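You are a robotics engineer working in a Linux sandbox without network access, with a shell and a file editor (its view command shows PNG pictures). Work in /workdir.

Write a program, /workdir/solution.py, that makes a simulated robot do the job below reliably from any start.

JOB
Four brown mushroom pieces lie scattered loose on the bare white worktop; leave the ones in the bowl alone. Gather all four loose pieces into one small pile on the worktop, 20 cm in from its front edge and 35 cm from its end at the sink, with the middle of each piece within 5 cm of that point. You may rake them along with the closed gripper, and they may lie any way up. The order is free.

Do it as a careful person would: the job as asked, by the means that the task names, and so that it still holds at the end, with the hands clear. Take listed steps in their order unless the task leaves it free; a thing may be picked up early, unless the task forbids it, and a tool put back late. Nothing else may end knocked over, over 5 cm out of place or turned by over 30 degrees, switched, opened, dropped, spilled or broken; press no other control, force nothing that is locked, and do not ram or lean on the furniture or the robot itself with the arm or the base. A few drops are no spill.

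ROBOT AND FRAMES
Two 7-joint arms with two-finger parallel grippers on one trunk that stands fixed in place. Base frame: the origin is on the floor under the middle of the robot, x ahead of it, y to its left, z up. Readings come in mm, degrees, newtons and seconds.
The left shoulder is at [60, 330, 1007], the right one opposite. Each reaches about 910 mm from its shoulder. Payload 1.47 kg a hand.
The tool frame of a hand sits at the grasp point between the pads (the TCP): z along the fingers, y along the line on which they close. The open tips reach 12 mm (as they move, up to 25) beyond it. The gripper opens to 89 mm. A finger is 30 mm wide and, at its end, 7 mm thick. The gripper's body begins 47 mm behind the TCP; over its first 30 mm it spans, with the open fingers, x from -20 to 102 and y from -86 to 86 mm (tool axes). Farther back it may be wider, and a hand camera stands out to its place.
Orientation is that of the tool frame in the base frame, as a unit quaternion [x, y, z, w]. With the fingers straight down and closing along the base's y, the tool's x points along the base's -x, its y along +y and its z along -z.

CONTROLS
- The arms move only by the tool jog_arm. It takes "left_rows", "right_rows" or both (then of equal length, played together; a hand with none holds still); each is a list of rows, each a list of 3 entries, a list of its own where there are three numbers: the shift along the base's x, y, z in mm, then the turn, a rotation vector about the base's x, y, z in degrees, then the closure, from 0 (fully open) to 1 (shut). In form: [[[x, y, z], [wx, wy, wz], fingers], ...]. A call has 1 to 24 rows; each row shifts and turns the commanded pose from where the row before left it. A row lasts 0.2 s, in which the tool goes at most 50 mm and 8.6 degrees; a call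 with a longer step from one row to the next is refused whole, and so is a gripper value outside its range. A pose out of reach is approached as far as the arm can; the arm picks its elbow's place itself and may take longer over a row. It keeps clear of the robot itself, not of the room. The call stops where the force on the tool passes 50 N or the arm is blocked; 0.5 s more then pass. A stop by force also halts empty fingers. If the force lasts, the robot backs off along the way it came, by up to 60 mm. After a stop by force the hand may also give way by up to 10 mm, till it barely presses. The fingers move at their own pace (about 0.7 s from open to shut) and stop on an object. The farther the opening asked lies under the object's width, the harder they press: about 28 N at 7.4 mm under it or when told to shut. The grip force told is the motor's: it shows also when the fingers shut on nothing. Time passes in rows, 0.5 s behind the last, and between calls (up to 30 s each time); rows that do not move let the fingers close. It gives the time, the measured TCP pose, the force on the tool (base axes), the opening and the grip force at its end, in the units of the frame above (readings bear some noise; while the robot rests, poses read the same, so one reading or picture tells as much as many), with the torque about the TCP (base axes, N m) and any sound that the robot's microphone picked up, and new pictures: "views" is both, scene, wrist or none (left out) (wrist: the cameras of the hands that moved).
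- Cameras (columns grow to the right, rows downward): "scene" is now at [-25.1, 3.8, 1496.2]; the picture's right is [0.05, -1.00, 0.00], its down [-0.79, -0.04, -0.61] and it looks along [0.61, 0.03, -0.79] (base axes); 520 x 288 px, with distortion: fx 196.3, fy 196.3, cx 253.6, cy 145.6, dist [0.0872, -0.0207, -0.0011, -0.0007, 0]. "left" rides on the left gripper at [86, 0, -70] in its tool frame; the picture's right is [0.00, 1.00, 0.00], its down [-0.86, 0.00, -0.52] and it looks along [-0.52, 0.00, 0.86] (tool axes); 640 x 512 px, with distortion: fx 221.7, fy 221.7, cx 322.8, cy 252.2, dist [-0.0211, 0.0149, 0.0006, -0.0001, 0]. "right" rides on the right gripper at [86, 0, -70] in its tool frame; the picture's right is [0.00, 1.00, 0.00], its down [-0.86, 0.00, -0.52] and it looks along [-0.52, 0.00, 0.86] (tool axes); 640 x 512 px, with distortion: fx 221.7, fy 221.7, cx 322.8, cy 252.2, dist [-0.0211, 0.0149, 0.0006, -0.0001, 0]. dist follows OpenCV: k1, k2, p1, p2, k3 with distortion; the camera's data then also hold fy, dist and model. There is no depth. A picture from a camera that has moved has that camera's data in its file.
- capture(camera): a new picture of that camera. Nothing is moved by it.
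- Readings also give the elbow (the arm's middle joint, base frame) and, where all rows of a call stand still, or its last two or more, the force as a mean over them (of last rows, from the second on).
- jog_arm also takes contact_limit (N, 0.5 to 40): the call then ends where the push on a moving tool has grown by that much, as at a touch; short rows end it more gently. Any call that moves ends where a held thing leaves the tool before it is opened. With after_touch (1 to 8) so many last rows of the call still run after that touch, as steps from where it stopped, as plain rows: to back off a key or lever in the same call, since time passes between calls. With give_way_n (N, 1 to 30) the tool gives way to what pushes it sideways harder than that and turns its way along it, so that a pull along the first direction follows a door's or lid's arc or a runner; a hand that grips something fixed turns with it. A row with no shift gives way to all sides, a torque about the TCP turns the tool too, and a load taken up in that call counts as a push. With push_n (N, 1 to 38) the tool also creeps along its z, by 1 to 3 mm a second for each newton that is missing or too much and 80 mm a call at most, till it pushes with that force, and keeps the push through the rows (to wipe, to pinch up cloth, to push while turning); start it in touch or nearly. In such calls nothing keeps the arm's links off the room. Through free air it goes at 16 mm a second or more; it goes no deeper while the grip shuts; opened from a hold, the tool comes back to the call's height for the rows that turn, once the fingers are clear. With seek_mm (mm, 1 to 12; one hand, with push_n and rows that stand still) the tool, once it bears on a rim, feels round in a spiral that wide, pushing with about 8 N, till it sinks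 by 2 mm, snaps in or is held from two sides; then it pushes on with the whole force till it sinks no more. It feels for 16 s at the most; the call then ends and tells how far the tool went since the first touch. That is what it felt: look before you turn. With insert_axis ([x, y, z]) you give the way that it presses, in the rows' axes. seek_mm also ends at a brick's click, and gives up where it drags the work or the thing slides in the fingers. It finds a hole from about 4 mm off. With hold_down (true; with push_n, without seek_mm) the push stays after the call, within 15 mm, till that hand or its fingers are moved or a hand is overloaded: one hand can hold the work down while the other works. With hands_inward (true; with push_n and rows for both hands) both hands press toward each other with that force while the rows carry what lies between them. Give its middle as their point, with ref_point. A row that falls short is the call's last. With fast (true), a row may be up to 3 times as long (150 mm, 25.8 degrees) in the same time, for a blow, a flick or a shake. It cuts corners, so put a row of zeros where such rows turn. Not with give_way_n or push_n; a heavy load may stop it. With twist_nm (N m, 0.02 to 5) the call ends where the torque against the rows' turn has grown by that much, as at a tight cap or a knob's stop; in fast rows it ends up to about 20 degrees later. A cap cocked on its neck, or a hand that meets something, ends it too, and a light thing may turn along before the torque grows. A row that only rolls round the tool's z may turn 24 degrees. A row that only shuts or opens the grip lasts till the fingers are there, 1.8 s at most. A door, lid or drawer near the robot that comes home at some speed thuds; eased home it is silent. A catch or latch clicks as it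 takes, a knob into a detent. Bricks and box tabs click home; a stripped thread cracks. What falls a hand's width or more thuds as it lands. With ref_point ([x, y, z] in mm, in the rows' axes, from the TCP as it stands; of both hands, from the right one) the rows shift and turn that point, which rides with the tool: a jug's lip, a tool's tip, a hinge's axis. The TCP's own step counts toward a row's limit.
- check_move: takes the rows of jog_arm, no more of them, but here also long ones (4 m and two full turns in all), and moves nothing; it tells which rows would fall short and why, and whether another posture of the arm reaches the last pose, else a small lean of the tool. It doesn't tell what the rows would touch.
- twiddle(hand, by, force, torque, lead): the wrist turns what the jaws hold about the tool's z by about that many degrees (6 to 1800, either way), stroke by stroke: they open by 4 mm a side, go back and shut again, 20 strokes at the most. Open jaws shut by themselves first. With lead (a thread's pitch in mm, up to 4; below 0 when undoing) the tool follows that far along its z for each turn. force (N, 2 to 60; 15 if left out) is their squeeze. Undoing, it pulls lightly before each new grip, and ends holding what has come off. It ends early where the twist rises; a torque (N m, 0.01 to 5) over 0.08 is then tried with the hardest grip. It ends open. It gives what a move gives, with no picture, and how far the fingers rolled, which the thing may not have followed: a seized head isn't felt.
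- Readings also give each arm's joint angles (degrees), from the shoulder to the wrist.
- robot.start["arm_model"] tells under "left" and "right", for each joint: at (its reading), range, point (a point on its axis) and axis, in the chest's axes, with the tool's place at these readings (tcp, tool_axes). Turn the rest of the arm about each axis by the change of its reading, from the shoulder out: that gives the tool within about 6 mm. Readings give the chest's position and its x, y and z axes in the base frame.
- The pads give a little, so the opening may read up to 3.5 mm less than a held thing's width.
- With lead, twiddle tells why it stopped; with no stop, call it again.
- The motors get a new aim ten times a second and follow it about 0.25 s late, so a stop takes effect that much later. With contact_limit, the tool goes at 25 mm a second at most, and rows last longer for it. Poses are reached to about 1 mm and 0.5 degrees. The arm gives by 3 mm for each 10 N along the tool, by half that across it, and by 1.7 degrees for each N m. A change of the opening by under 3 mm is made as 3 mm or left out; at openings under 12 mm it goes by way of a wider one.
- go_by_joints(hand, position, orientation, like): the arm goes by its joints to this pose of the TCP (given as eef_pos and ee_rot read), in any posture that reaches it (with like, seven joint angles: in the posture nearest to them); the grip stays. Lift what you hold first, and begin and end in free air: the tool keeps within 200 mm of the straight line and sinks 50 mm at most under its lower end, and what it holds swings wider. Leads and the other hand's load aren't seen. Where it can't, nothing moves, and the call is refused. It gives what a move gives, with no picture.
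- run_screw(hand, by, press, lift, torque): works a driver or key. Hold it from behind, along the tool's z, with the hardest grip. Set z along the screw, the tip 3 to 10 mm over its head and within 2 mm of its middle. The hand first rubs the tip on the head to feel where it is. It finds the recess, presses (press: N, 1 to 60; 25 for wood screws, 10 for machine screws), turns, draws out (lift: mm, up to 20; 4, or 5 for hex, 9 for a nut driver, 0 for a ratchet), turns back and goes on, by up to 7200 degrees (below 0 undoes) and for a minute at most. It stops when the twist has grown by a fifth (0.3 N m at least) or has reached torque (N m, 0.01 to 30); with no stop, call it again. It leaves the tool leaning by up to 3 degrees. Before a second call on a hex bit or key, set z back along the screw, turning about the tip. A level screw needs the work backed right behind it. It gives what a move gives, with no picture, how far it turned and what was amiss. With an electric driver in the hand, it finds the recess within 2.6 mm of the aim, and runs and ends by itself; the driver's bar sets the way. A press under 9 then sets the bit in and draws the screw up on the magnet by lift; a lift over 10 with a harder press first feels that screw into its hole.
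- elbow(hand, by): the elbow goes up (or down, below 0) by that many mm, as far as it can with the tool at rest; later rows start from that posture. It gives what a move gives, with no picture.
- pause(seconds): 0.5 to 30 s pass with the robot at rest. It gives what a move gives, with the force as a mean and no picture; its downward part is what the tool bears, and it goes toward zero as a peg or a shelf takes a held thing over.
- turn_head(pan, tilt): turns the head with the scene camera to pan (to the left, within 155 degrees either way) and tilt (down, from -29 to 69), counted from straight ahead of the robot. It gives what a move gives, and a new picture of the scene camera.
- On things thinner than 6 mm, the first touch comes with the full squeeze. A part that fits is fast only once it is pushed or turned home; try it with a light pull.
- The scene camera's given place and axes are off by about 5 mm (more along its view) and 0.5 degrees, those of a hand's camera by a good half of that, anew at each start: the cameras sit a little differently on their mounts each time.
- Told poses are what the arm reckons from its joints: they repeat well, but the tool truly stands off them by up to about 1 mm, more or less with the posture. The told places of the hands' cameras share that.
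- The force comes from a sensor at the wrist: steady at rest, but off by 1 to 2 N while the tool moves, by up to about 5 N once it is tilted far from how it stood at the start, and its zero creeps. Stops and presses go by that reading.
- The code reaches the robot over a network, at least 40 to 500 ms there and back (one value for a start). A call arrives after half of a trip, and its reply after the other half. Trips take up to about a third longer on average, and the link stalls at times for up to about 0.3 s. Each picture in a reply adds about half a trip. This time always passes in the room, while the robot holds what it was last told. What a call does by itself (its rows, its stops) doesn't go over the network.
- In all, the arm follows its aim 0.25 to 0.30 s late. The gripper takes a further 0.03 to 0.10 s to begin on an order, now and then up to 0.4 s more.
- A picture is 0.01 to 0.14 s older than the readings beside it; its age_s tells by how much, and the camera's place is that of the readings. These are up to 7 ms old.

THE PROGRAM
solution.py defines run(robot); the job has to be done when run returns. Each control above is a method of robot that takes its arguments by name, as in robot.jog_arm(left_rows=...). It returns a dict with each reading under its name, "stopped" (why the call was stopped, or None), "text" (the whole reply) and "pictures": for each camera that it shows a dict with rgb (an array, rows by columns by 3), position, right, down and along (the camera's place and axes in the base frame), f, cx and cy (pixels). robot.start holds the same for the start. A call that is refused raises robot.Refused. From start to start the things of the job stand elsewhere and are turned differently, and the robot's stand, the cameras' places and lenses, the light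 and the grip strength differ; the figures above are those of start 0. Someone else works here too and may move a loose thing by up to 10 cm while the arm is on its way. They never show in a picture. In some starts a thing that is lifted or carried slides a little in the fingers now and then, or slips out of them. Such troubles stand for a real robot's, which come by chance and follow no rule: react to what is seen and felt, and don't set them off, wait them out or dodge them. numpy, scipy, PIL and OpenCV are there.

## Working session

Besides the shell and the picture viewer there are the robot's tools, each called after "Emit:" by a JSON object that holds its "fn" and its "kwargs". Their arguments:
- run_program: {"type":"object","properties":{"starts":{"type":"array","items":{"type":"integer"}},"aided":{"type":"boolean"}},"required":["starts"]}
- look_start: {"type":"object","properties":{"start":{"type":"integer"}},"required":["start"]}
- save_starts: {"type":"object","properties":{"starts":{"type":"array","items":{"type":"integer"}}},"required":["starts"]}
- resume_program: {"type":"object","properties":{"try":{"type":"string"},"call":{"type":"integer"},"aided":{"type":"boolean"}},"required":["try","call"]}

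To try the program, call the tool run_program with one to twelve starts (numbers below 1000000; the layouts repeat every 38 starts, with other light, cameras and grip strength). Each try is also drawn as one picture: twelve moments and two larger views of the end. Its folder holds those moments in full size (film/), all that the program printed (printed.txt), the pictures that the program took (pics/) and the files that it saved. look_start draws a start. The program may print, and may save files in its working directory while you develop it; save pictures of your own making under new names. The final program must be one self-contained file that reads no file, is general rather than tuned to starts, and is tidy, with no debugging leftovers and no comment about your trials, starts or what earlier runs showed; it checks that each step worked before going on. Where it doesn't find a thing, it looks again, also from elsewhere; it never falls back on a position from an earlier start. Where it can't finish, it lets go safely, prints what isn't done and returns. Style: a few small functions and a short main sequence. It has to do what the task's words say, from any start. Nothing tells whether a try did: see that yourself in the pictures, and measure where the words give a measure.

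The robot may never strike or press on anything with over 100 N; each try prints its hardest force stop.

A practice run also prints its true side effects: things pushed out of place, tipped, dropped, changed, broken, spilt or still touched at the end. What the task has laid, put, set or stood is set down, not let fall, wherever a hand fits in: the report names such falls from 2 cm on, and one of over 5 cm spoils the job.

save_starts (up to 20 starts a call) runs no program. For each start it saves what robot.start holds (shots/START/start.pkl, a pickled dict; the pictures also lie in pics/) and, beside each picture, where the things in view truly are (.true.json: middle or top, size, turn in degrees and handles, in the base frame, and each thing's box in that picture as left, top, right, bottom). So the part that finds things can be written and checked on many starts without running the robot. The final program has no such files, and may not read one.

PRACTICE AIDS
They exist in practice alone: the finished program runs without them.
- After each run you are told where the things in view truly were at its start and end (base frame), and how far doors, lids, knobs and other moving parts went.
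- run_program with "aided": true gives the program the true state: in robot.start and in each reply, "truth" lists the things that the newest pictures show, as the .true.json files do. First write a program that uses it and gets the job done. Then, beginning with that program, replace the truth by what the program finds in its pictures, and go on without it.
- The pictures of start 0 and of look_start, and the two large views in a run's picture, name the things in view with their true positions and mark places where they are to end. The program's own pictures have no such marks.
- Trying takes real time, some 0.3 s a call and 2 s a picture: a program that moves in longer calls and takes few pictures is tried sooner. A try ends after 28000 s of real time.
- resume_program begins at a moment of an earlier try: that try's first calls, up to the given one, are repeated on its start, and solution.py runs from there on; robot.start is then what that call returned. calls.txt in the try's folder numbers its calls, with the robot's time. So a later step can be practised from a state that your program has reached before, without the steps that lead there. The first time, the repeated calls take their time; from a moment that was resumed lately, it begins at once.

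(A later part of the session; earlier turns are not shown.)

View /workdir/pics/a.png

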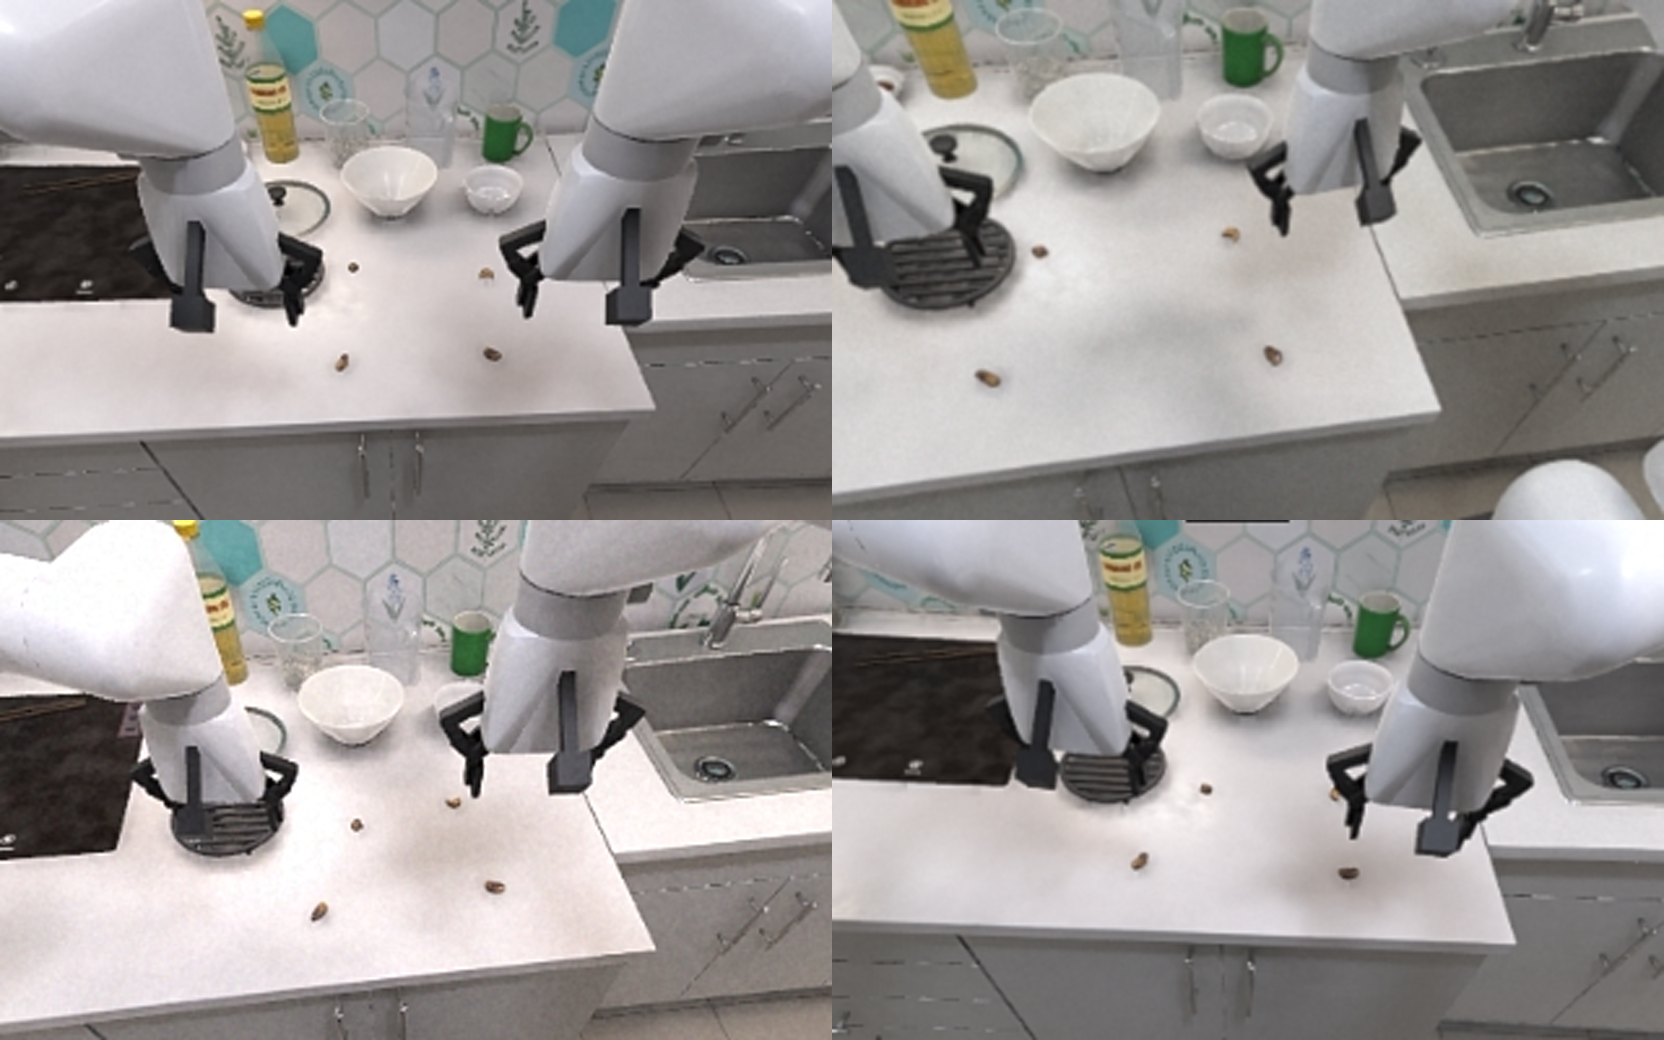

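View /workdir/pics/b.png

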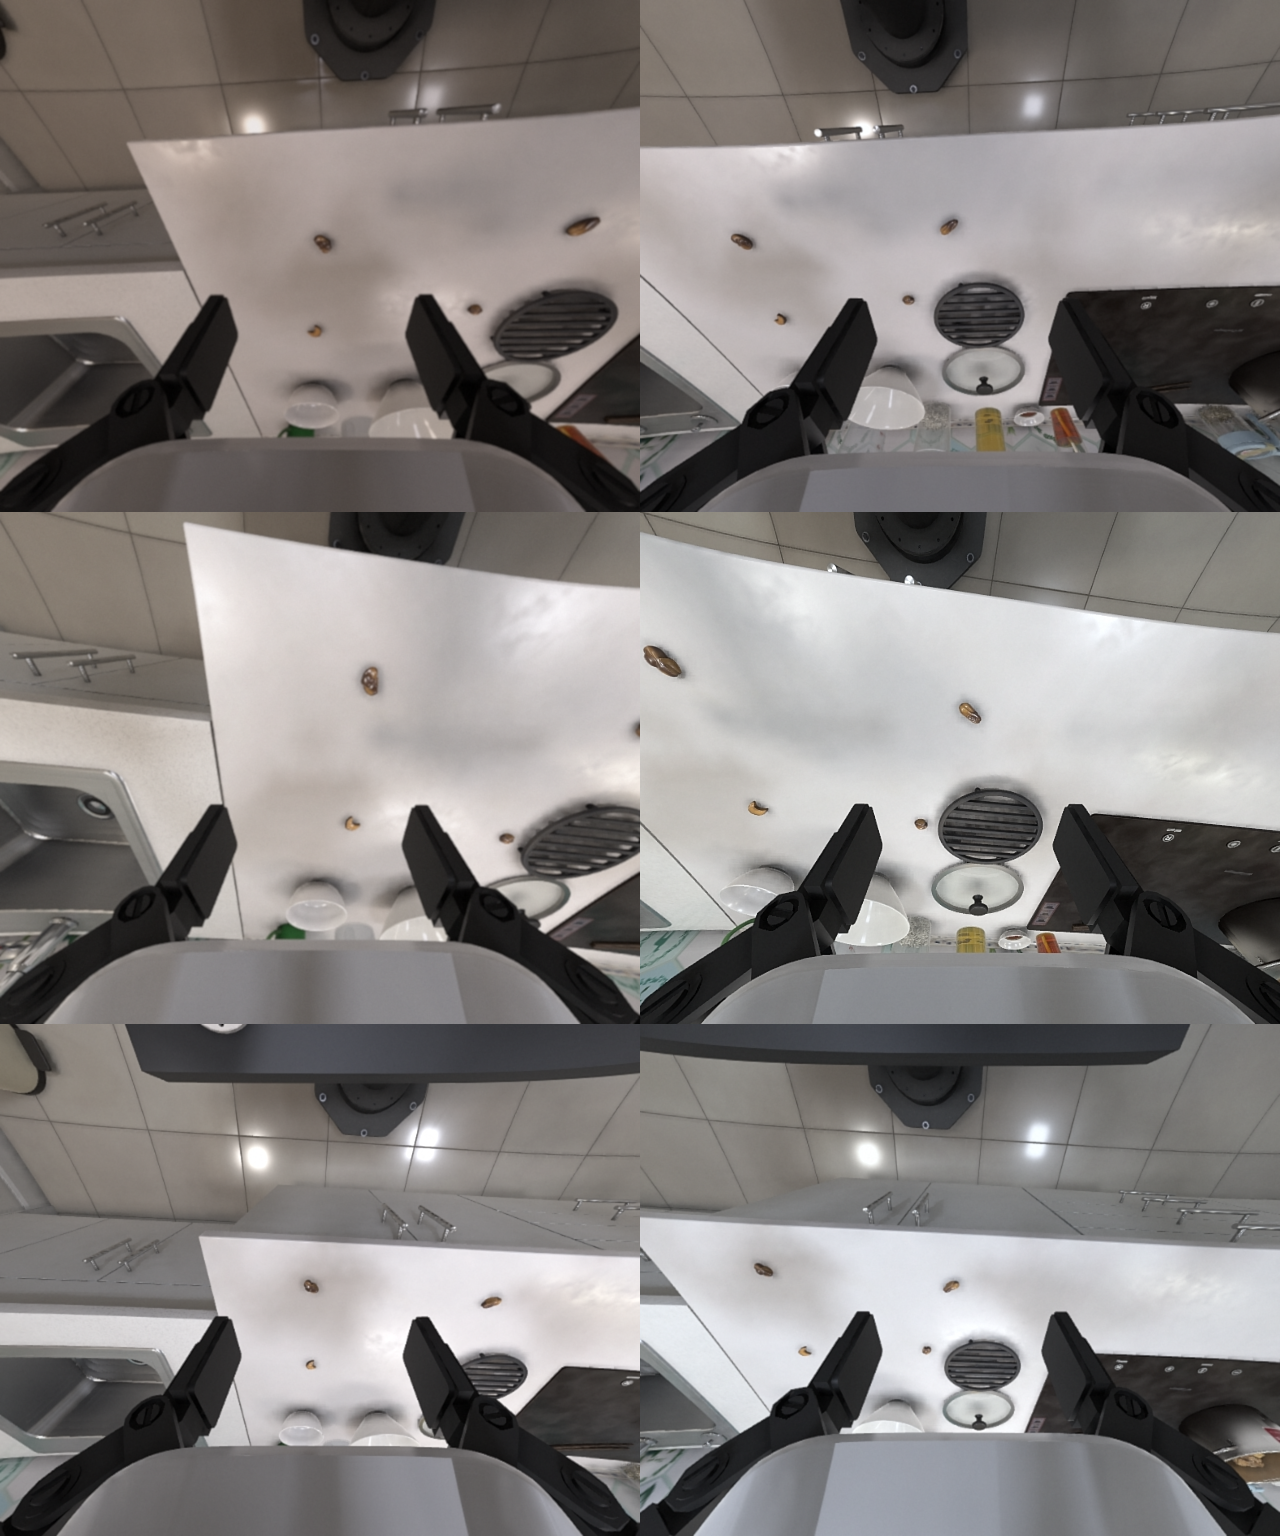

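```bash
cd /workdir; python -c "
import pickle
for s in range(38):
    d=pickle.load(open(f'shots/{s}/start.pkl','rb'))
    print(s,d['left_eef_pos'],d['right_eef_pos'],d['left_ee_rot'],d['left_joint angles'],d['head pan, tilt'],[ (round(p['f']),p['rgb'].shape[:2]) for p in d['pictures'].values()] if 'pictures' in d else list(d.keys()))
"
```

```text
0 [349.9, 175.0, 1124.5] [359.1, -157.8, 1136.9] [0.001, 1.0, 0.0, 0.001] [66.6, -32.2, -26.3, 116.7, -13.7, 92.6, -136.9] [2.8, 52.3] [(196, (288, 520)), (222, (512, 640)), (222, (512, 640))]
1 [335.6, 201.8, 1134.7] [373.3, -119.2, 1144.1] [0.0, 1.0, 0.0, -0.001] [40.0, -32.3, -9.9, 118.2, -5.3, 93.8, -148.7] [-3.9, 51.2] [(213, (288, 520)), (222, (512, 640)), (222, (512, 640))]
2 [370.2, 128.7, 1105.5] [373.1, -118.2, 1106.7] [0.0, 1.0, 0.001, 0.001] [52.1, -21.4, -15.0, 114.6, -5.6, 86.1, -141.6] [17.0, 47.4] [(207, (288, 520)), (222, (512, 640)), (222, (512, 640))]
3 [414.3, 206.1, 1110.7] [435.7, -155.6, 1054.5] [0.0, 1.0, 0.0, -0.001] [92.8, -38.1, -49.8, 110.9, -28.2, 95.2, -133.0] [14.6, 42.8] [(202, (288, 520)), (222, (512, 640)), (222, (512, 640))]
4 [369.6, 129.1, 1083.5] [418.6, -197.5, 1063.3] [0.0, 1.0, 0.0, 0.0] [52.3, -22.1, -15.5, 118.7, -5.9, 82.7, -141.3] [-3.9, 42.8] [(225, (288, 520)), (222, (512, 640)), (222, (512, 640))]
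5 [406.9, 219.9, 1077.7] [382.5, -83.8, 1127.6] [0.001, 1.0, 0.0, 0.0] [90.4, -42.9, -49.5, 118.5, -31.2, 92.3, -131.6] [6.8, 49.8] [(173, (288, 520)), (222, (512, 640)), (222, (512, 640))]
6 [418.7, 197.5, 1039.9] [361.4, -151.0, 1144.5] [-0.001, 1.0, -0.001, 0.0] [71.8, -26.9, -42.1, 123.2, -17.9, 77.9, -143.2] [-4.5, 46.3] [(212, (288, 520)), (222, (512, 640)), (222, (512, 640))]
7 [363.2, 146.5, 1106.8] [343.9, -187.4, 1131.6] [0.0, 1.0, 0.0, 0.0] [64.9, -26.6, -25.2, 116.6, -11.0, 87.9, -137.5] [-2.9, 46.7] [(197, (288, 520)), (222, (512, 640)), (222, (512, 640))]
8 [439.7, 144.6, 1064.8] [428.4, -251.9, 1044.9] [0.0, 1.0, 0.001, 0.0] [57.1, -12.6, -27.6, 112.5, -6.0, 78.8, -148.8] [-15.3, 57.1] [(233, (288, 520)), (222, (512, 640)), (222, (512, 640))]
9 [336.3, 200.2, 1143.3] [381.3, -91.9, 1112.5] [0.0, 1.0, 0.0, 0.0] [71.5, -37.9, -28.4, 115.5, -17.2, 98.4, -134.2] [-9.4, 52.0] [(167, (288, 520)), (222, (512, 640)), (222, (512, 640))]
10 [469.2, 220.4, 1081.0] [379.5, -96.7, 1123.4] [-0.001, 1.0, 0.0, 0.0] [103.6, -39.7, -63.0, 107.3, -34.8, 92.8, -134.8] [2.1, 53.7] [(206, (288, 520)), (222, (512, 640)), (222, (512, 640))]
11 [428.6, 174.9, 1074.1] [370.4, -128.2, 1086.2] [0.0, 1.0, 0.0, 0.0] [27.8, -15.4, -4.2, 115.2, -1.1, 80.1, -156.1] [-7.8, 41.2] [(208, (288, 520)), (222, (512, 640)), (222, (512, 640))]
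12 [366.1, 138.9, 1089.7] [331.9, -208.5, 1132.1] [-0.001, 1.0, 0.0, 0.0] [52.8, -23.7, -16.3, 118.9, -6.5, 84.1, -141.5] [-17.0, 57.6] [(232, (288, 520)), (222, (512, 640)), (222, (512, 640))]
13 [401.9, 229.3, 1106.6] [364.7, -143.2, 1078.2] [0.0, 1.0, 0.0, 0.0] [36.4, -24.0, -15.3, 116.4, -6.2, 86.9, -157.3] [-0.7, 46.1] [(193, (288, 520)), (222, (512, 640)), (222, (512, 640))]
14 [363.6, 144.3, 1124.4] [341.7, -192.3, 1112.5] [0.001, 1.0, 0.0, 0.0] [62.9, -25.1, -23.4, 112.9, -9.7, 90.4, -138.6] [6.4, 41.0] [(227, (288, 520)), (222, (512, 640)), (222, (512, 640))]
15 [425.6, 182.1, 1061.2] [415.3, -204.2, 1056.2] [0.0, 1.0, 0.0, 0.0] [72.9, -23.4, -41.7, 117.9, -15.6, 80.4, -143.7] [9.5, 53.5] [(192, (288, 520)), (222, (512, 640)), (222, (512, 640))]
16 [385.3, 68.7, 1114.6] [346.7, -182.5, 1141.3] [0.001, 1.0, 0.0, 0.0] [36.2, -11.1, 2.3, 104.5, 0.5, 86.6, -141.7] [11.8, 47.7] [(187, (288, 520)), (222, (512, 640)), (222, (512, 640))]
17 [341.2, 192.2, 1146.1] [371.5, -123.4, 1132.8] [0.0, 1.0, 0.0, 0.0] [39.0, -29.9, -8.6, 114.7, -4.3, 94.8, -148.8] [-8.1, 51.6] [(180, (288, 520)), (222, (512, 640)), (222, (512, 640))]
18 [353.5, 168.1, 1095.4] [412.8, -209.4, 1096.8] [0.0, 1.0, 0.0, 0.0] [50.9, -28.8, -16.2, 121.6, -7.7, 86.3, -142.9] [8.1, 48.5] [(186, (288, 520)), (222, (512, 640)), (222, (512, 640))]
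19 [377.9, 103.0, 1126.9] [407.4, -218.6, 1102.1] [0.0, 1.0, 0.0, 0.0] [50.8, -16.3, -12.5, 107.0, -3.5, 88.9, -141.2] [0.9, 54.3] [(202, (288, 520)), (222, (512, 640)), (222, (512, 640))]
20 [446.1, 120.7, 1051.5] [380.6, -263.6, 1089.3] [0.0, 1.0, -0.001, -0.001] [40.8, -8.0, -11.6, 111.6, -1.5, 76.2, -150.2] [-7.6, 46.4] [(229, (288, 520)), (222, (512, 640)), (222, (512, 640))]
21 [428.2, 175.2, 1047.6] [366.8, -136.5, 1149.2] [0.0, 1.0, 0.0, 0.0] [27.6, -15.5, -4.2, 119.7, -1.2, 75.8, -156.2] [-2.4, 53.9] [(207, (288, 520)), (222, (512, 640)), (222, (512, 640))]
22 [383.1, 81.1, 1131.5] [342.3, -190.2, 1141.9] [0.0, 1.0, 0.0, 0.0] [35.7, -12.3, 1.6, 103.0, 0.3, 89.4, -142.7] [3.4, 56.2] [(166, (288, 520)), (222, (512, 640)), (222, (512, 640))]
23 [406.1, 221.3, 1128.6] [434.6, -159.0, 1053.7] [0.001, 1.0, 0.0, -0.001] [90.3, -39.1, -47.1, 109.3, -27.8, 98.6, -134.1] [20.6, 44.6] [(190, (288, 520)), (222, (512, 640)), (222, (512, 640))]
24 [378.3, 101.9, 1142.0] [440.4, -218.5, 1087.5] [0.0, 1.0, 0.0, 0.0] [50.4, -15.5, -12.0, 103.8, -3.2, 91.4, -141.3] [-6.2, 43.4] [(181, (288, 520)), (222, (512, 640)), (222, (512, 640))]
25 [351.0, 173.5, 1142.4] [362.5, -146.1, 1122.9] [0.0, 1.0, 0.0, 0.0] [66.7, -30.7, -26.0, 112.8, -13.0, 95.2, -137.3] [24.1, 46.6] [(168, (288, 520)), (222, (512, 640)), (222, (512, 640))]
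26 [369.2, 130.2, 1077.4] [410.1, -215.1, 1087.0] [0.001, 1.0, 0.0, -0.001] [48.8, -22.0, -12.9, 120.0, -4.8, 81.7, -142.5] [8.9, 56.8] [(204, (288, 520)), (222, (512, 640)), (222, (512, 640))]
27 [365.4, 140.6, 1120.0] [412.8, -209.0, 1081.7] [0.0, 1.0, 0.0, 0.0] [52.8, -23.1, -16.0, 113.4, -6.2, 88.9, -141.9] [-14.6, 56.6] [(181, (288, 520)), (222, (512, 640)), (222, (512, 640))]
28 [344.2, 187.0, 1127.7] [368.7, -130.8, 1141.4] [-0.001, 1.0, 0.0, 0.0] [71.7, -36.0, -29.3, 117.2, -16.8, 94.9, -134.1] [5.7, 53.0] [(213, (288, 520)), (222, (512, 640)), (222, (512, 640))]
29 [381.4, 88.2, 1126.8] [396.3, -239.7, 1114.0] [-0.001, 1.0, 0.0, 0.0] [46.0, -13.7, -7.7, 104.9, -1.8, 88.7, -141.3] [-5.2, 54.1] [(216, (288, 520)), (222, (512, 640)), (222, (512, 640))]
30 [373.7, 116.7, 1089.5] [340.1, -194.9, 1146.4] [0.0, 1.0, 0.0, -0.001] [50.3, -19.6, -13.1, 115.9, -4.3, 83.3, -141.6] [8.5, 50.9] [(220, (288, 520)), (222, (512, 640)), (222, (512, 640))]
31 [413.4, 208.5, 1114.4] [367.0, -136.4, 1100.9] [0.0, 1.0, 0.0, 0.0] [92.4, -38.1, -49.4, 110.5, -28.1, 95.7, -133.1] [11.5, 43.2] [(174, (288, 520)), (222, (512, 640)), (222, (512, 640))]
32 [384.9, 74.8, 1148.7] [355.4, -163.8, 1094.6] [0.0, 1.0, -0.001, 0.0] [38.2, -10.6, -0.1, 98.4, 0.0, 92.1, -141.9] [-4.7, 43.0] [(211, (288, 520)), (222, (512, 640)), (222, (512, 640))]
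33 [363.1, 146.7, 1134.4] [438.0, -150.0, 1039.2] [0.0, 1.0, 0.0, 0.0] [47.8, -23.1, -12.5, 111.3, -4.9, 91.2, -143.7] [16.1, 58.9] [(215, (288, 520)), (222, (512, 640)), (222, (512, 640))]
34 [446.4, 123.1, 1051.9] [344.2, -187.1, 1138.1] [0.0, 1.0, 0.0, 0.0] [41.1, -8.2, -12.0, 111.7, -1.8, 76.3, -150.4] [19.7, 46.2] [(182, (288, 520)), (222, (512, 640)), (222, (512, 640))]
35 [399.7, 233.8, 1103.9] [381.5, -87.8, 1098.8] [0.001, 1.0, 0.001, -0.001] [36.9, -24.9, -16.0, 117.4, -6.8, 86.8, -157.4] [9.4, 53.8] [(212, (288, 520)), (222, (512, 640)), (222, (512, 640))]
36 [378.9, 99.7, 1063.3] [407.6, -217.4, 1080.8] [-0.001, 1.0, 0.0, 0.0] [50.9, -17.1, -12.9, 118.1, -3.8, 78.6, -140.6] [-13.7, 54.3] [(177, (288, 520)), (222, (512, 640)), (222, (512, 640))]
37 [365.9, 139.5, 1126.4] [421.7, -189.6, 1072.6] [0.001, 1.0, 0.001, 0.0] [52.7, -22.6, -15.8, 112.0, -6.0, 89.9, -142.0] [7.1, 46.1] [(207, (288, 520)), (222, (512, 640)), (222, (512, 640))]
```

```bash
cd /workdir; cat > solution.py <<'E'
import numpy as np
from scipy.spatial.transform import Rotation as Rot
DOWN = Rot.from_quat([0,1,0,0])
def pose(yaw=0, lean=0):
    return Rot.from_euler('z',yaw,degrees=True)*DOWN*Rot.from_euler('x',lean,degrees=True)
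class B:
    def __init__(s, robot): s.r=robot; s.now=robot.start
    def rows(s,h,p,R,step=45):
        d=np.array(p)-s.now[h+'_eef_pos']; w=(R*Rot.from_quat(s.now[h+'_ee_rot']).inv()).as_rotvec(degrees=True)
        n=int(max(1,np.ceil(np.linalg.norm(d)/step),np.ceil(np.linalg.norm(w)/8)))
        return [[(d/n).tolist(),(w/n).tolist(),1.0]]*n
    def go(s,h,p,R,step=45,**k):
        rows=s.rows(h,p,R,step)
        k.setdefault('views','none')
        for i in range(0,len(rows),24):
            s.now=s.r.jog_arm(**{h+'_rows':rows[i:i+24]},**k)
            if s.now['stopped']: break
        print(h,p,'->',s.now[h+'_eef_pos'],s.now[h+'_ee_rot'],s.now[h+'_wrist_force'],s.now[h+'_joint angles'],s.now['stopped'],s.now['clock'])
        return s.now
def run(robot):
    b=B(robot)
    b.go('left',[480,200,1130],pose())
    r=b.go('right',[480,-170,1130],pose(),views='both')
    print(r['text']); print(r.keys())
    r=robot.capture(camera='left'); print(r['text'], r.keys())
    for h,sg in (('left',1),('right',-1)):
        for p in ([650,100],[700,100],[750,100],[800,100],[700,0],[750,0],[600,-100],[700,-100],[400,0],[350,200]):
            for yaw,lean in ((0,0),(-45,0),(90,0),(135,0),(135,15),(135,-15)):
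                d=np.array([p[0],sg*p[1],875])-b.now[h+'_eef_pos']
                w=(pose(sg*yaw,sg*lean)*Rot.from_quat(b.now[h+'_ee_rot']).inv()).as_rotvec(degrees=True)
                r=robot.check_move(**{h+'_rows':[[[d[0],d[1],0],w.tolist(),1.0],[[0,0,d[2]],[0,0,0],1.0]]})
                print(h,p,yaw,lean,r['text'][:400].replace('\n',' | '))
        print(r)
        break
    b.go('right',[600,-30,950],pose(),views='wrist')
    b.go('right',[600,-30,890],pose(),views='wrist')
    r=b.go('right',[600,-30,855],pose(),step=2,contact_limit=3,views='wrist')
    print(r['text'])
    b.now=robot.pause(seconds=0.5); print(b.now['text'])
    p=np.array(b.now['right_eef_pos'])
    for dz in (1,2,3,4):
        b.now=robot.jog_arm(right_rows=[[[0,0,1],[0,0,0],1]],views='none'); print(b.now['right_eef_pos'],b.now['right_wrist_force'])
    b.go('left',[520,170,960],pose(60))
    b.go('left',[520,170,920],pose(60))
    robot.capture(camera='left')
    b.go('left',[520,170,1100],pose(60))
    b.go('right',[600,-30,1100],pose(),views='wrist')
    b.go('right',[680,-50,1100],pose(),views='wrist')
E
```

```text
(no output)
```

Emit:
{"fn": "run_program", "kwargs": {"starts": [0]}}

```text
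start 0: the program ran to its end; ended at 36 s after 77 calls; force stops 0; side effects: none; picture: runs/004_start0/film.png
truly, at the start (base frame, mm): mushroom piece middle [502.0, 121.0, 856.0], turned -16.0 degrees; right worktop top [719.0, 37.0, 850.0], turned -85.0 degrees; mushroom piece middle [528.0, -121.0, 856.0], turned 46.0 degrees; mushroom piece middle [735.0, 126.0, 856.0], turned 27.0 degrees; mushroom piece middle [723.0, -124.0, 855.0], turned -85.0 degrees; trivet middle [703.0, 267.0, 859.0], turned -85.0 degrees
truly, at the end (base frame, mm): mushroom piece middle [502.0, 121.0, 856.0], turned -16.0 degrees; right worktop top [719.0, 37.0, 850.0], turned -85.0 degrees; mushroom piece middle [528.0, -121.0, 856.0], turned 46.0 degrees; mushroom piece middle [735.0, 126.0, 856.0], turned 27.0 degrees; mushroom piece middle [723.0, -124.0, 855.0], turned -85.0 degrees; trivet middle [703.0, 267.0, 859.0], turned -85.0 degrees; serving bowl middle [922.0, 66.0, 892.0], turned -85.0 degrees; rice bowl middle [946.0, -143.0, 877.0], turned -85.0 degrees
truly, parts that move: right food cupboard door turns from 0 (shut) to 108 (open) degrees: 0 at the start, 0 to 0 on the way, 0 at the end
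: [-0.02, 0.02, 0.0]
left_gripper_width: 0.0
left_grasp_force: 22.4
left_joint angles: [66.7, -9.0, -44.6, 96.8, -6.2, 89.8, -157.8]
left_elbow: [89.9, 353.1, 1302.0]
right_eef_pos: [599.9, -29.7, 875.0]
right_ee_rot: [0.0, 1.0, 0.0, 0.0]
right_wrist_force: [0.1, 0.0, 0.3]
right_moment: [-0.03, 0.04, 0.0]
right_gripper_width: 0.0
right_grasp_force: 22.7
right_joint angles: [53.0, 37.7, -32.0, 85.2, 21.2, 63.3, -163.3]
right_elbow: [210.9, -176.0, 1212.0]
right joints allow a turn about the tool's z of: [360.0, -20.0]
chest position: [-0.0, 0.0, 1006.9]
chest axes: [[1.0, 0.0, 0.0], [0.0, 1.0, 0.0], [0.0, 0.0, 1.0]]
head pan, tilt: [2.8, 52.3]
stopped in row 10 (right hand): the force on the tool changed by as much as was asked; the commanded pose now lies on the row's line, as far along as the tool got
clock: 24.4
left_eef_pos: [480.1, 200.0, 1130.2]
left_ee_rot: [0.003, 1.0, 0.0, -0.002]
left_wrist_force: [0.1, 0.0, 0.1]
left_mean force: [0.0, -0.09, 0.1]
left_moment: [-0.02, 0.04, 0.0]
left_gripper_width: 0.0
left_grasp_force: 23.0
left_joint angles: [66.7, -8.9, -44.6, 96.8, -6.2, 89.8, -157.8]
left_elbow: [89.9, 353.1, 1302.0]
right_eef_pos: [599.9, -29.7, 875.0]
right_ee_rot: [0.0, 1.0, 0.0, 0.0]
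right_wrist_force: [0.1, 0.1, 0.2]
right_mean force: [0.1, 0.05, 0.18]
right_moment: [-0.03, 0.03, 0.01]
right_gripper_width: 0.0
right_grasp_force: 22.6
right_joint angles: [53.0, 37.7, -32.0, 85.2, 21.2, 63.2, -163.3]
right_elbow: [210.9, -176.0, 1212.0]
chest position: [-0.0, 0.0, 1006.9]
chest axes: [[1.0, 0.0, 0.0], [0.0, 1.0, 0.0], [0.0, 0.0, 1.0]]
head pan, tilt: [2.8, 52.3]
[600.3, -29.9, 876.3] [0.4, 0.2, -0.2]
[600.2, -30.8, 877.4] [0.3, 0.1, -0.3]
[600.2, -29.7, 878.4] [0.2, 0.3, -0.3]
[600.2, -30.0, 879.3] [0.1, 0.1, -0.2]
left [520, 170, 960] -> [520.5, 169.8, 959.3] [-0.501, 0.866, 0.001, 0.002] [0.0, -0.1, -0.3] [60.7, 5.1, -42.7, 113.7, 3.5, 62.5, -103.4] None 30.5
left [520, 170, 920] -> [519.9, 169.9, 920.6] [-0.501, 0.866, 0.001, 0.0] [-0.2, 0.3, -0.6] [59.4, 8.1, -41.7, 117.5, 6.4, 56.8, -105.5] None 31.4
left [520, 170, 1100] -> [519.4, 169.7, 1099.0] [-0.5, 0.866, -0.001, 0.0] [0.0, -0.2, -0.1] [57.5, 2.5, -39.4, 93.0, 1.8, 85.0, -102.1] None 33.2
right [600, -30, 1100] -> [599.7, -30.2, 1099.7] [0.0, 1.0, -0.001, 0.001] [0.1, 0.2, -0.3] [42.5, 39.4, -31.1, 42.3, 19.5, 101.8, -158.3] None 35.0
right [680, -50, 1100] -> [615.1, -34.1, 1099.7] [0.0, 1.0, 0.0, 0.001] [-0.3, 0.2, 0.4] [33.8, 50.0, -27.5, 21.5, 22.2, 110.4, -156.7] None 36.3
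```

```bash
cd /workdir; ls runs/004_start0 runs/004_start0/pics; cut -c1-420 runs/004_start0/printed.txt | head -150
```

```text
runs/004_start0:
calls.txt
film
film.png
pics
printed.txt
solution.py

runs/004_start0/pics:
000_left.json
000_left.png
000_right.json
000_right.png
000_scene.json
000_scene.png
002_right.json
002_right.png
002_scene.json
002_scene.png
003_left.json
003_left.png
066_right.json
066_right.png
067_right.json
067_right.png
069_right.json
069_right.png
079_left.json
079_left.png
081_right.json
081_right.png
082_right.json
082_right.png
left [480, 200, 1130] -> [480.4, 200.3, 1129.7] [0.003, 1.0, 0.0, -0.003] [0.3, 0.0, -0.1] [66.7, -8.8, -44.8, 96.7, -6.1, 89.8, -157.9] None 1.4
right [480, -170, 1130] -> [479.6, -169.7, 1129.8] [0.0, 1.0, 0.0, 0.0] [0.0, 0.0, 0.0] [60.7, -5.6, -37.2, 95.0, -3.4, 89.5, -156.3] None 3.5
clock: 3.5
left_eef_pos: [480.2, 200.0, 1130.2]
left_ee_rot: [0.003, 1.0, 0.0, -0.002]
left_wrist_force: [0.1, 0.2, 0.1]
left_moment: [-0.04, 0.02, -0.01]
left_gripper_width: 0.0
left_grasp_force: 22.5
left_joint angles: [66.7, -8.9, -44.6, 96.8, -6.2, 89.8, -157.8]
left_elbow: [90.0, 353.0, 1302.1]
right_eef_pos: [479.6, -169.7, 1129.8]
right_ee_rot: [0.0, 1.0, 0.0, 0.0]
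right_wrist_force: [0.0, 0.0, 0.0]
right_moment: [-0.01, 0.0, 0.01]
right_gripper_width: 0.0
right_grasp_force: 22.4
right_joint angles: [60.7, -5.6, -37.2, 95.0, -3.4, 89.5, -156.3]
right_elbow: [94.0, -333.9, 1303.1]
right joints allow a turn about the tool's z of: [330.0, -20.0]
chest position: [-0.0, 0.0, 1006.9]
chest axes: [[1.0, 0.0, 0.0], [0.0, 1.0, 0.0], [0.0, 0.0, 1.0]]
head pan, tilt: [2.8, 52.3]
dict_keys(['stopped', 'text', 'clock', 'left_eef_pos', 'left_ee_rot', 'left_wrist_force', 'left_moment', 'left_gripper_width', 'left_grasp_force', 'left_joint angles', 'left_elbow', 'right_eef_pos', 'right_ee_rot', 'right_wrist_force', 'right_moment', 'right_gripper_width', 'right_grasp_force', 'right_joint angles', 'right_elbow', "right joints allow a turn about the tool's z of", 'chest position', 'chest axes', 'hea
taken dict_keys(['stopped', 'text', 'taken', 'pictures'])
left [650, 100] 0 0 left hand would fall short: row 1 (row 1: the arm is stretched; short by 24.0 mm and 0.0 degrees; another posture of the arm reaches the last pose)
left [650, 100] -45 0 left hand would fall short: row 1, 2 (row 1: joint 1, 7 at its end (1 is at the shoulder); short by 35.0 mm and 8.0 degrees; another posture of the arm reaches the last pose)
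left [650, 100] 90 0 left hand would fall short: row 1 (row 1: the arm is stretched; short by 25.0 mm and 11.0 degrees; another posture of the arm reaches the last pose)
left [650, 100] 135 0 left hand would fall short: row 1 (row 1: the arm is stretched; short by 25.0 mm and 16.0 degrees; another posture of the arm reaches the last pose)
left [650, 100] 135 15 every row is in reach
left [650, 100] 135 -15 left hand would fall short: row 1, 2 (row 1: the arm is stretched; short by 68.0 mm and 45.0 degrees; another posture of the arm reaches the last pose)
left [700, 100] 0 0 left hand would fall short: row 1, 2 (row 1: the arm is stretched; short by 70.0 mm and 0.0 degrees; another posture of the arm reaches the last pose)
left [700, 100] -45 0 left hand would fall short: row 1, 2 (row 1: joint 7 at its end (1 is at the shoulder); short by 77.0 mm and 14.0 degrees; another posture of the arm reaches the last pose)
left [700, 100] 90 0 left hand would fall short: row 1, 2 (row 1: the arm is stretched; short by 72.0 mm and 27.0 degrees; another posture of the arm reaches the last pose)
left [700, 100] 135 0 left hand would fall short: row 1, 2 (row 1: the arm is stretched; short by 72.0 mm and 40.0 degrees; another posture of the arm reaches the last pose)
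left [700, 100] 135 15 left hand would fall short: row 1, 2 (row 1: the arm is stretched; short by 30.0 mm and 16.0 degrees; another posture of the arm reaches the last pose)
left [700, 100] 135 -15 left hand would fall short: row 1, 2 (row 1: the arm is stretched; short by 113.0 mm and 63.0 degrees; another posture of the arm reaches the last pose)
left [750, 100] 0 0 left hand would fall short: row 1, 2 (row 1: the arm is stretched; short by 118.0 mm and 0.0 degrees; no clear posture reaches the last pose from here; it does with the tool turned by [0.0, -15.0, 0.0] degrees about the base axes)
left [750, 100] -45 0 left hand would fall short: row 1, 2 (row 1: joint 7 at its end (1 is at the shoulder); short by 119.0 mm and 18.0 degrees; no clear posture reaches the last pose from here; it does with the tool turned by [0.0, -15.0, 0.0] degrees about the base axes)
left [750, 100] 90 0 left hand would fall short: row 1, 2 (row 1: the arm is stretched; short by 118.0 mm and 37.0 degrees; no clear posture reaches the last pose from here; it does with the tool turned by [0.0, -15.0, 0.0] degrees about the base axes)
left [750, 100] 135 0 left hand would fall short: row 1, 2 (row 1: the arm is stretched; short by 119.0 mm and 56.0 degrees; no clear posture reaches the last pose from here; it does with the tool turned by [0.0, -15.0, 0.0] degrees about the base axes)
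left [750, 100] 135 15 left hand would fall short: row 1, 2 (row 1: the arm is stretched; short by 72.0 mm and 33.0 degrees; another posture of the arm reaches the last pose)
left [750, 100] 135 -15 left hand would fall short: row 1, 2 (row 1: the arm is stretched; short by 157.0 mm and 74.0 degrees; no clear posture reaches the last pose from here; it does with the tool turned by [1.0, -30.0, 5.0] degrees about the base axes)
left [800, 100] 0 0 left hand would fall short: row 1, 2 (row 1: the arm is stretched; short by 165.0 mm and 0.0 degrees; no clear posture reaches the last pose from here; it does with the tool turned by [0.0, -30.0, 0.0] degrees about the base axes)
left [800, 100] -45 0 left hand would fall short: row 1, 2 (row 1: joint 7 at its end (1 is at the shoulder); short by 165.0 mm and 22.0 degrees; no clear posture reaches the last pose from here; it does with the tool turned by [0.0, -30.0, 0.0] degrees about the base axes)
left [800, 100] 90 0 left hand would fall short: row 1, 2 (row 1: the arm is stretched; short by 166.0 mm and 44.0 degrees; no clear posture reaches the last pose from here; it does with the tool turned by [0.0, -30.0, 0.0] degrees about the base axes)
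left [800, 100] 135 0 left hand would fall short: row 1, 2 (row 1: the arm is stretched; short by 166.0 mm and 67.0 degrees; no clear posture reaches the last pose from here; it does with the tool turned by [0.0, -30.0, 0.0] degrees about the base axes)
left [800, 100] 135 15 left hand would fall short: row 1, 2 (row 1: the arm is stretched; short by 119.0 mm and 47.0 degrees; no clear posture reaches the last pose from here; it does with the tool turned by [1.0, -29.0, -6.0] degrees about the base axes)
left [800, 100] 135 -15 left hand would fall short: row 1, 2 (row 1: the arm is stretched; short by 202.0 mm and 81.0 degrees; no clear posture reaches the last pose from here)
left [700, 0] 0 0 left hand would fall short: row 1, 2 (row 1: the arm is stretched; short by 115.0 mm and 0.0 degrees; no clear posture reaches the last pose from here; it does with the tool turned by [0.0, -15.0, 0.0] degrees about the base axes)
left [700, 0] -45 0 left hand would fall short: row 1, 2 (row 1: joint 7 at its end (1 is at the shoulder); short by 115.0 mm and 17.0 degrees; no clear posture reaches the last pose from here; it does with the tool turned by [0.0, -15.0, 0.0] degrees about the base axes)
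left [700, 0] 90 0 left hand would fall short: row 1, 2 (row 1: the arm is stretched; short by 116.0 mm and 35.0 degrees; no clear posture reaches the last pose from here; it does with the tool turned by [0.0, -15.0, 0.0] degrees about the base axes)
left [700, 0] 135 0 left hand would fall short: row 1, 2 (row 1: the arm is stretched; short by 116.0 mm and 53.0 degrees; no clear posture reaches the last pose from here; it does with the tool turned by [0.0, -15.0, 0.0] degrees about the base axes)
left [700, 0] 135 15 left hand would fall short: row 1, 2 (row 1: the arm is stretched; short by 74.0 mm and 33.0 degrees; another posture of the arm reaches the last pose)
left [700, 0] 135 -15 left hand would fall short: row 1, 2 (row 1: the arm is stretched; short by 155.0 mm and 70.0 degrees; no clear posture reaches the last pose from here; it does with the tool turned by [1.0, -30.0, 5.0] degrees about the base axes)
left [750, 0] 0 0 left hand would fall short: row 1, 2 (row 1: the arm is stretched; short by 161.0 mm and 0.0 degrees; no clear posture reaches the last pose from here; it does with the tool turned by [0.0, -30.0, 0.0] degrees about the base axes)
left [750, 0] -45 0 left hand would fall short: row 1, 2 (row 1: joint 7 at its end (1 is at the shoulder); short by 159.0 mm and 21.0 degrees; no clear posture reaches the last pose from here; it does with the tool turned by [0.0, -30.0, 0.0] degrees about the base axes)
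left [750, 0] 90 0 left hand would fall short: row 1, 2 (row 1: the arm is stretched; short by 160.0 mm and 43.0 degrees; no clear posture reaches the last pose from here; it does with the tool turned by [0.0, -30.0, 0.0] degrees about the base axes)
left [750, 0] 135 0 left hand would fall short: row 1, 2 (row 1: the arm is stretched; short by 160.0 mm and 64.0 degrees; no clear posture reaches the last pose from here; it does with the tool turned by [0.0, -30.0, 0.0] degrees about the base axes)
left [750, 0] 135 15 left hand would fall short: row 1, 2 (row 1: the arm is stretched; short by 116.0 mm and 46.0 degrees; no clear posture reaches the last pose from here; it does with the tool turned by [1.0, -29.0, -6.0] degrees about the base axes)
left [750, 0] 135 -15 left hand would fall short: row 1, 2 (row 1: the arm is stretched; short by 196.0 mm and 79.0 degrees; no clear posture reaches the last pose from here)
left [600, -100] 0 0 left hand would fall short: row 1, 2 (row 1: the arm is stretched; short by 94.0 mm and 0.0 degrees; another posture of the arm reaches the last pose)
left [600, -100] -45 0 left hand would fall short: row 1, 2 (row 1: joint 7 at its end (1 is at the shoulder); short by 93.0 mm and 12.0 degrees; another posture of the arm reaches the last pose)
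left [600, -100] 90 0 left hand would fall short: row 1, 2 (row 1: the arm is stretched; short by 96.0 mm and 27.0 degrees; another posture of the arm reaches the last pose)
left [600, -100] 135 0 left hand would fall short: row 1, 2 (row 1: the arm is stretched; short by 96.0 mm and 40.0 degrees; another posture of the arm reaches the last pose)
left [600, -100] 135 15 left hand would fall short: row 1, 2 (row 1: the arm is stretched; short by 62.0 mm and 25.0 degrees; another posture of the arm reaches the last pose)
left [600, -100] 135 -15 left hand would fall short: row 1, 2 (row 1: the arm is stretched; short by 139.0 mm and 58.0 degrees; another posture of the arm reaches the last pose)
left [700, -100] 0 0 left hand would fall short: row 1, 2 (row 1: the arm is stretched; short by 175.0 mm and 0.0 degrees; no clear posture reaches the last pose from here; it does with the tool turned by [-21.0, -21.0, 0.0] degrees about the base axes)
left [700, -100] -45 0 left hand would fall short: row 1, 2 (row 1: joint 7 at its end (1 is at the shoulder); short by 174.0 mm and 21.0 degrees; no clear posture reaches the last pose from here; it does with the tool turned by [-21.0, -21.0, 0.0] degrees about the base axes)
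left [700, -100] 90 0 left hand would fall short: row 1, 2 (row 1: the arm is stretched; short by 175.0 mm and 42.0 degrees; no clear posture reaches the last pose from here; it does with the tool turned by [-21.0, -21.0, 0.0] degrees about the base axes)
left [700, -100] 135 0 left hand would fall short: row 1, 2 (row 1: the arm is stretched; short by 176.0 mm and 64.0 degrees; no clear posture reaches the last pose from here; it does with the tool turned by [-21.0, -21.0, 0.0] degrees about the base axes)
left [700, -100] 135 15 left hand would fall short: row 1, 2 (row 1: the arm is stretched; short by 134.0 mm and 48.0 degrees; no clear posture reaches the last pose from here; it does with the tool turned by [1.0, -29.0, -6.0] degrees about the base axes)
left [700, -100] 135 -15 left hand would fall short: row 1, 2 (row 1: the arm is stretched; short by 213.0 mm and 77.0 degrees; no clear posture reaches the last pose from here; it does with the tool turned by [-20.0, -21.0, 8.0] degrees about the base axes)
left [400, 0] 0 0 every row is in reach
left [400, 0] -45 0 every row is in reach
left [400, 0] 90 0 every row is in reach
left [400, 0] 135 0 every row is in reach
left [400, 0] 135 15 every row is in reach
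left [400, 0] 135 -15 every row is in reach
left [350, 200] 0 0 every row is in reach
left [350, 200] -45 0 every row is in reach
left [350, 200] 90 0 every row is in reach
left [350, 200] 135 0 every row is in reach
left [350, 200] 135 15 every row is in reach
left [350, 200] 135 -15 every row is in reach
{'stopped': None, 'text': 'every row is in reach', 'every row is in reach': '', 'pictures': {}}
right [600, -30, 950] -> [600.4, -29.5, 951.0] [0.0, 1.0, 0.0, 0.0] [-0.1, 0.2, -0.2] [52.5, 34.1, -33.2, 77.8, 18.7, 73.5, -161.5] None 18.2
right [600, -30, 890] -> [600.0, -30.1, 889.1] [0.0, 1.0, 0.0, 0.0] [0.1, 0.4, -0.1] [52.0, 36.4, -30.9, 84.3, 19.6, 64.7, -162.4] None 20.2
right [600, -30, 855] -> [599.9, -29.7, 875.0] [0.0, 1.0, 0.0, 0.0] [0.1, 0.0, 0.3] [53.0, 37.7, -32.0, 85.2, 21.2, 63.3, -163.3] stopped in row 10 (right hand): the force on the tool changed by as much as was asked; the commanded pose now lies on the row's line, as far along as the tool got 23.0
clock: 23.0
left_eef_pos: [480.1, 199.9, 1130.2]
left_ee_rot: [0.003, 1.0, 0.0, -0.002]
left_wrist_force: [0.1, 0.0, 0.1]
left_moment: [-0.02, 0.02, 0.0]
left_gripper_width: 0.0
left_grasp_force: 22.4
left_joint angles: [66.7, -9.0, -44.6, 96.8, -6.2, 89.8, -157.8]
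left_elbow: [89.9, 353.1, 1302.0]
right_eef_pos: [599.9, -29.7, 875.0]
right_ee_rot: [0.0, 1.0, 0.0, 0.0]
right_wrist_force: [0.1, 0.0, 0.3]
right_moment: [-0.03, 0.04, 0.0]
right_gripper_width: 0.0
right_grasp_force: 22.7
right_joint angles: [53.0, 37.7, -32.0, 85.2, 21.2, 63.3, -163.3]
right_elbow: [210.9, -176.0, 1212.0]
right joints allow a turn about the tool's z of: [360.0, -20.0]
chest position: [-0.0, 0.0, 1006.9]
chest axes: [[1.0, 0.0, 0.0], [0.0, 1.0, 0.0], [0.0, 0.0, 1.0]]
head pan, tilt: [2.8, 52.3]
stopped in row 10 (right hand): the force on the tool changed by as much as was asked; the commanded pose now lies on the row's line, as far along as the tool got
clock: 24.4
left_eef_pos: [480.1, 200.0, 1130.2]
left_ee_rot: [0.003, 1.0, 0.0, -0.002]
left_wrist_force: [0.1, 0.0, 0.1]
left_mean force: [0.0, -0.09, 0.1]
left_moment: [-0.02, 0.04, 0.0]
left_gripper_width: 0.0
left_grasp_force: 23.0
left_joint angles: [66.7, -8.9, -44.6, 96.8, -6.2, 89.8, -157.8]
left_elbow: [89.9, 353.1, 1302.0]
right_eef_pos: [599.9, -29.7, 875.0]
right_ee_rot: [0.0, 1.0, 0.0, 0.0]
right_wrist_force: [0.1, 0.1, 0.2]
right_mean force: [0.1, 0.05, 0.18]
right_moment: [-0.03, 0.03, 0.01]
right_gripper_width: 0.0
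right_grasp_force: 22.6
right_joint angles: [53.0, 37.7, -32.0, 85.2, 21.2, 63.2, -163.3]
right_elbow: [210.9, -176.0, 1212.0]
chest position: [-0.0, 0.0, 1006.9]
chest axes: [[1.0, 0.0, 0.0], [0.0, 1.0, 0.0], [0.0, 0.0, 1.0]]
head pan, tilt: [2.8, 52.3]
[600.3, -29.9, 876.3] [0.4, 0.2, -0.2]
[600.2, -30.8, 877.4] [0.3, 0.1, -0.3]
[600.2, -29.7, 878.4] [0.2, 0.3, -0.3]
[600.2, -30.0, 879.3] [0.1, 0.1, -0.2]
left [520, 170, 960] -> [520.5, 169.8, 959.3] [-0.501, 0.866, 0.001, 0.002] [0.0, -0.1, -0.3] [60.7, 5.1, -42.7, 113.7, 3.5, 62.5, -103.4] None 30.5
left [520, 170, 920] -> [519.9, 169.9, 920.6] [-0.501, 0.866, 0.001, 0.0] [-0.2, 0.3, -0.6] [59.4, 8.1, -41.7, 117.5, 6.4, 56.8, -105.5] None 31.4
left [520, 170, 1100] -> [519.4, 169.7, 1099.0] [-0.5, 0.866, -0.001, 0.0] [0.0, -0.2, -0.1] [57.5, 2.5, -39.4, 93.0, 1.8, 85.0, -102.1] None 33.2
right [600, -30, 1100] -> [599.7, -30.2, 1099.7] [0.0, 1.0, -0.001, 0.001] [0.1, 0.2, -0.3] [42.5, 39.4, -31.1, 42.3, 19.5, 101.8, -158.3] None 35.0
right [680, -50, 1100] -> [615.1, -34.1, 1099.7] [0.0, 1.0, 0.0, 0.001] [-0.3, 0.2, 0.4] [33.8, 50.0, -27.5, 21.5, 22.2, 110.4, -156.7] None 36.3
```

View /workdir/runs/004_start0/film.png

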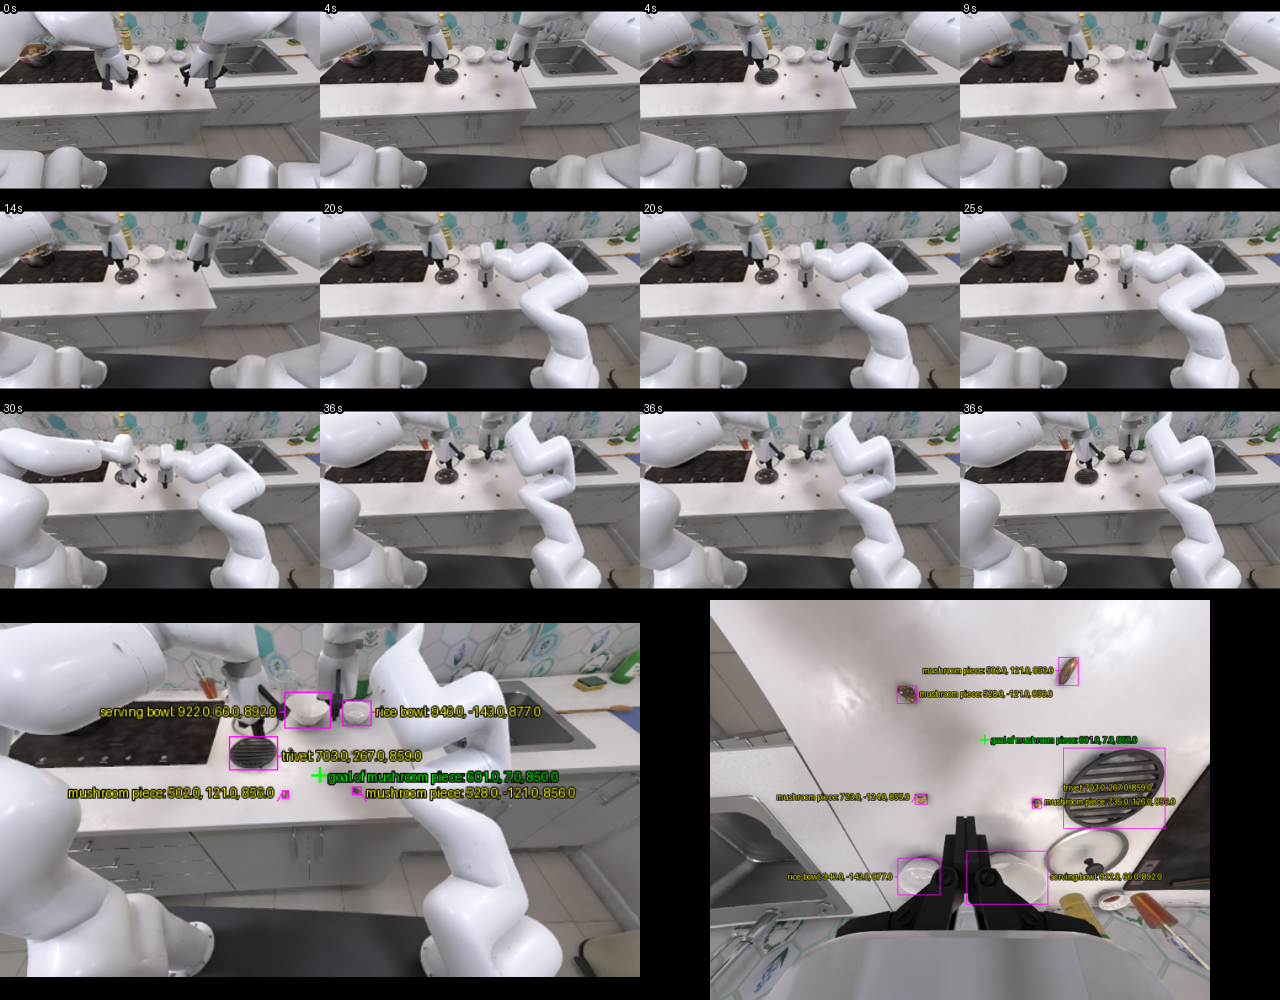

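```bash
cd /workdir; python -c "
import cv2,numpy as np
ims=[cv2.imread(f'runs/004_start0/pics/{n}.png') for n in ('002_right','003_left','066_right','069_right','079_left','081_right')]
cv2.imwrite('pics/b.png',np.vstack([np.hstack(ims[i:i+2]) for i in (0,2,4)]))
"; cat runs/004_start0/pics/079_left.json; cat runs/004_start0/calls.txt | tail -20 | cut -c1-200
```

```text
{"position": [476.9, 95.1, 990.8], "right": [-0.8659, 0.5003, 0.0004], "down": [0.4285, 0.741, 0.5171], "along": [0.2584, 0.4479, -0.856], "f": 221.7, "cx": 322.8, "cy": 252.2, "fy": 221.7, "dist": [-0.0211, 0.0149, 0.0006, -0.0001, 0], "model": "radial", "age_s": 0.045}58 14.6 s check_move
59 14.8 s check_move
60 15.0 s check_move
61 15.2 s check_move
62 15.3 s check_move
63 15.5 s check_move
64 18.2 s jog_arm
65 20.2 s jog_arm
66 23.0 s jog_arm
67 24.4 s pause
68 25.3 s jog_arm
69 26.2 s jog_arm
70 27.1 s jog_arm
71 28.0 s jog_arm
72 30.5 s jog_arm
73 31.4 s jog_arm
74 31.6 s capture
75 33.2 s jog_arm
76 35.0 s jog_arm
77 36.3 s jog_arm
```

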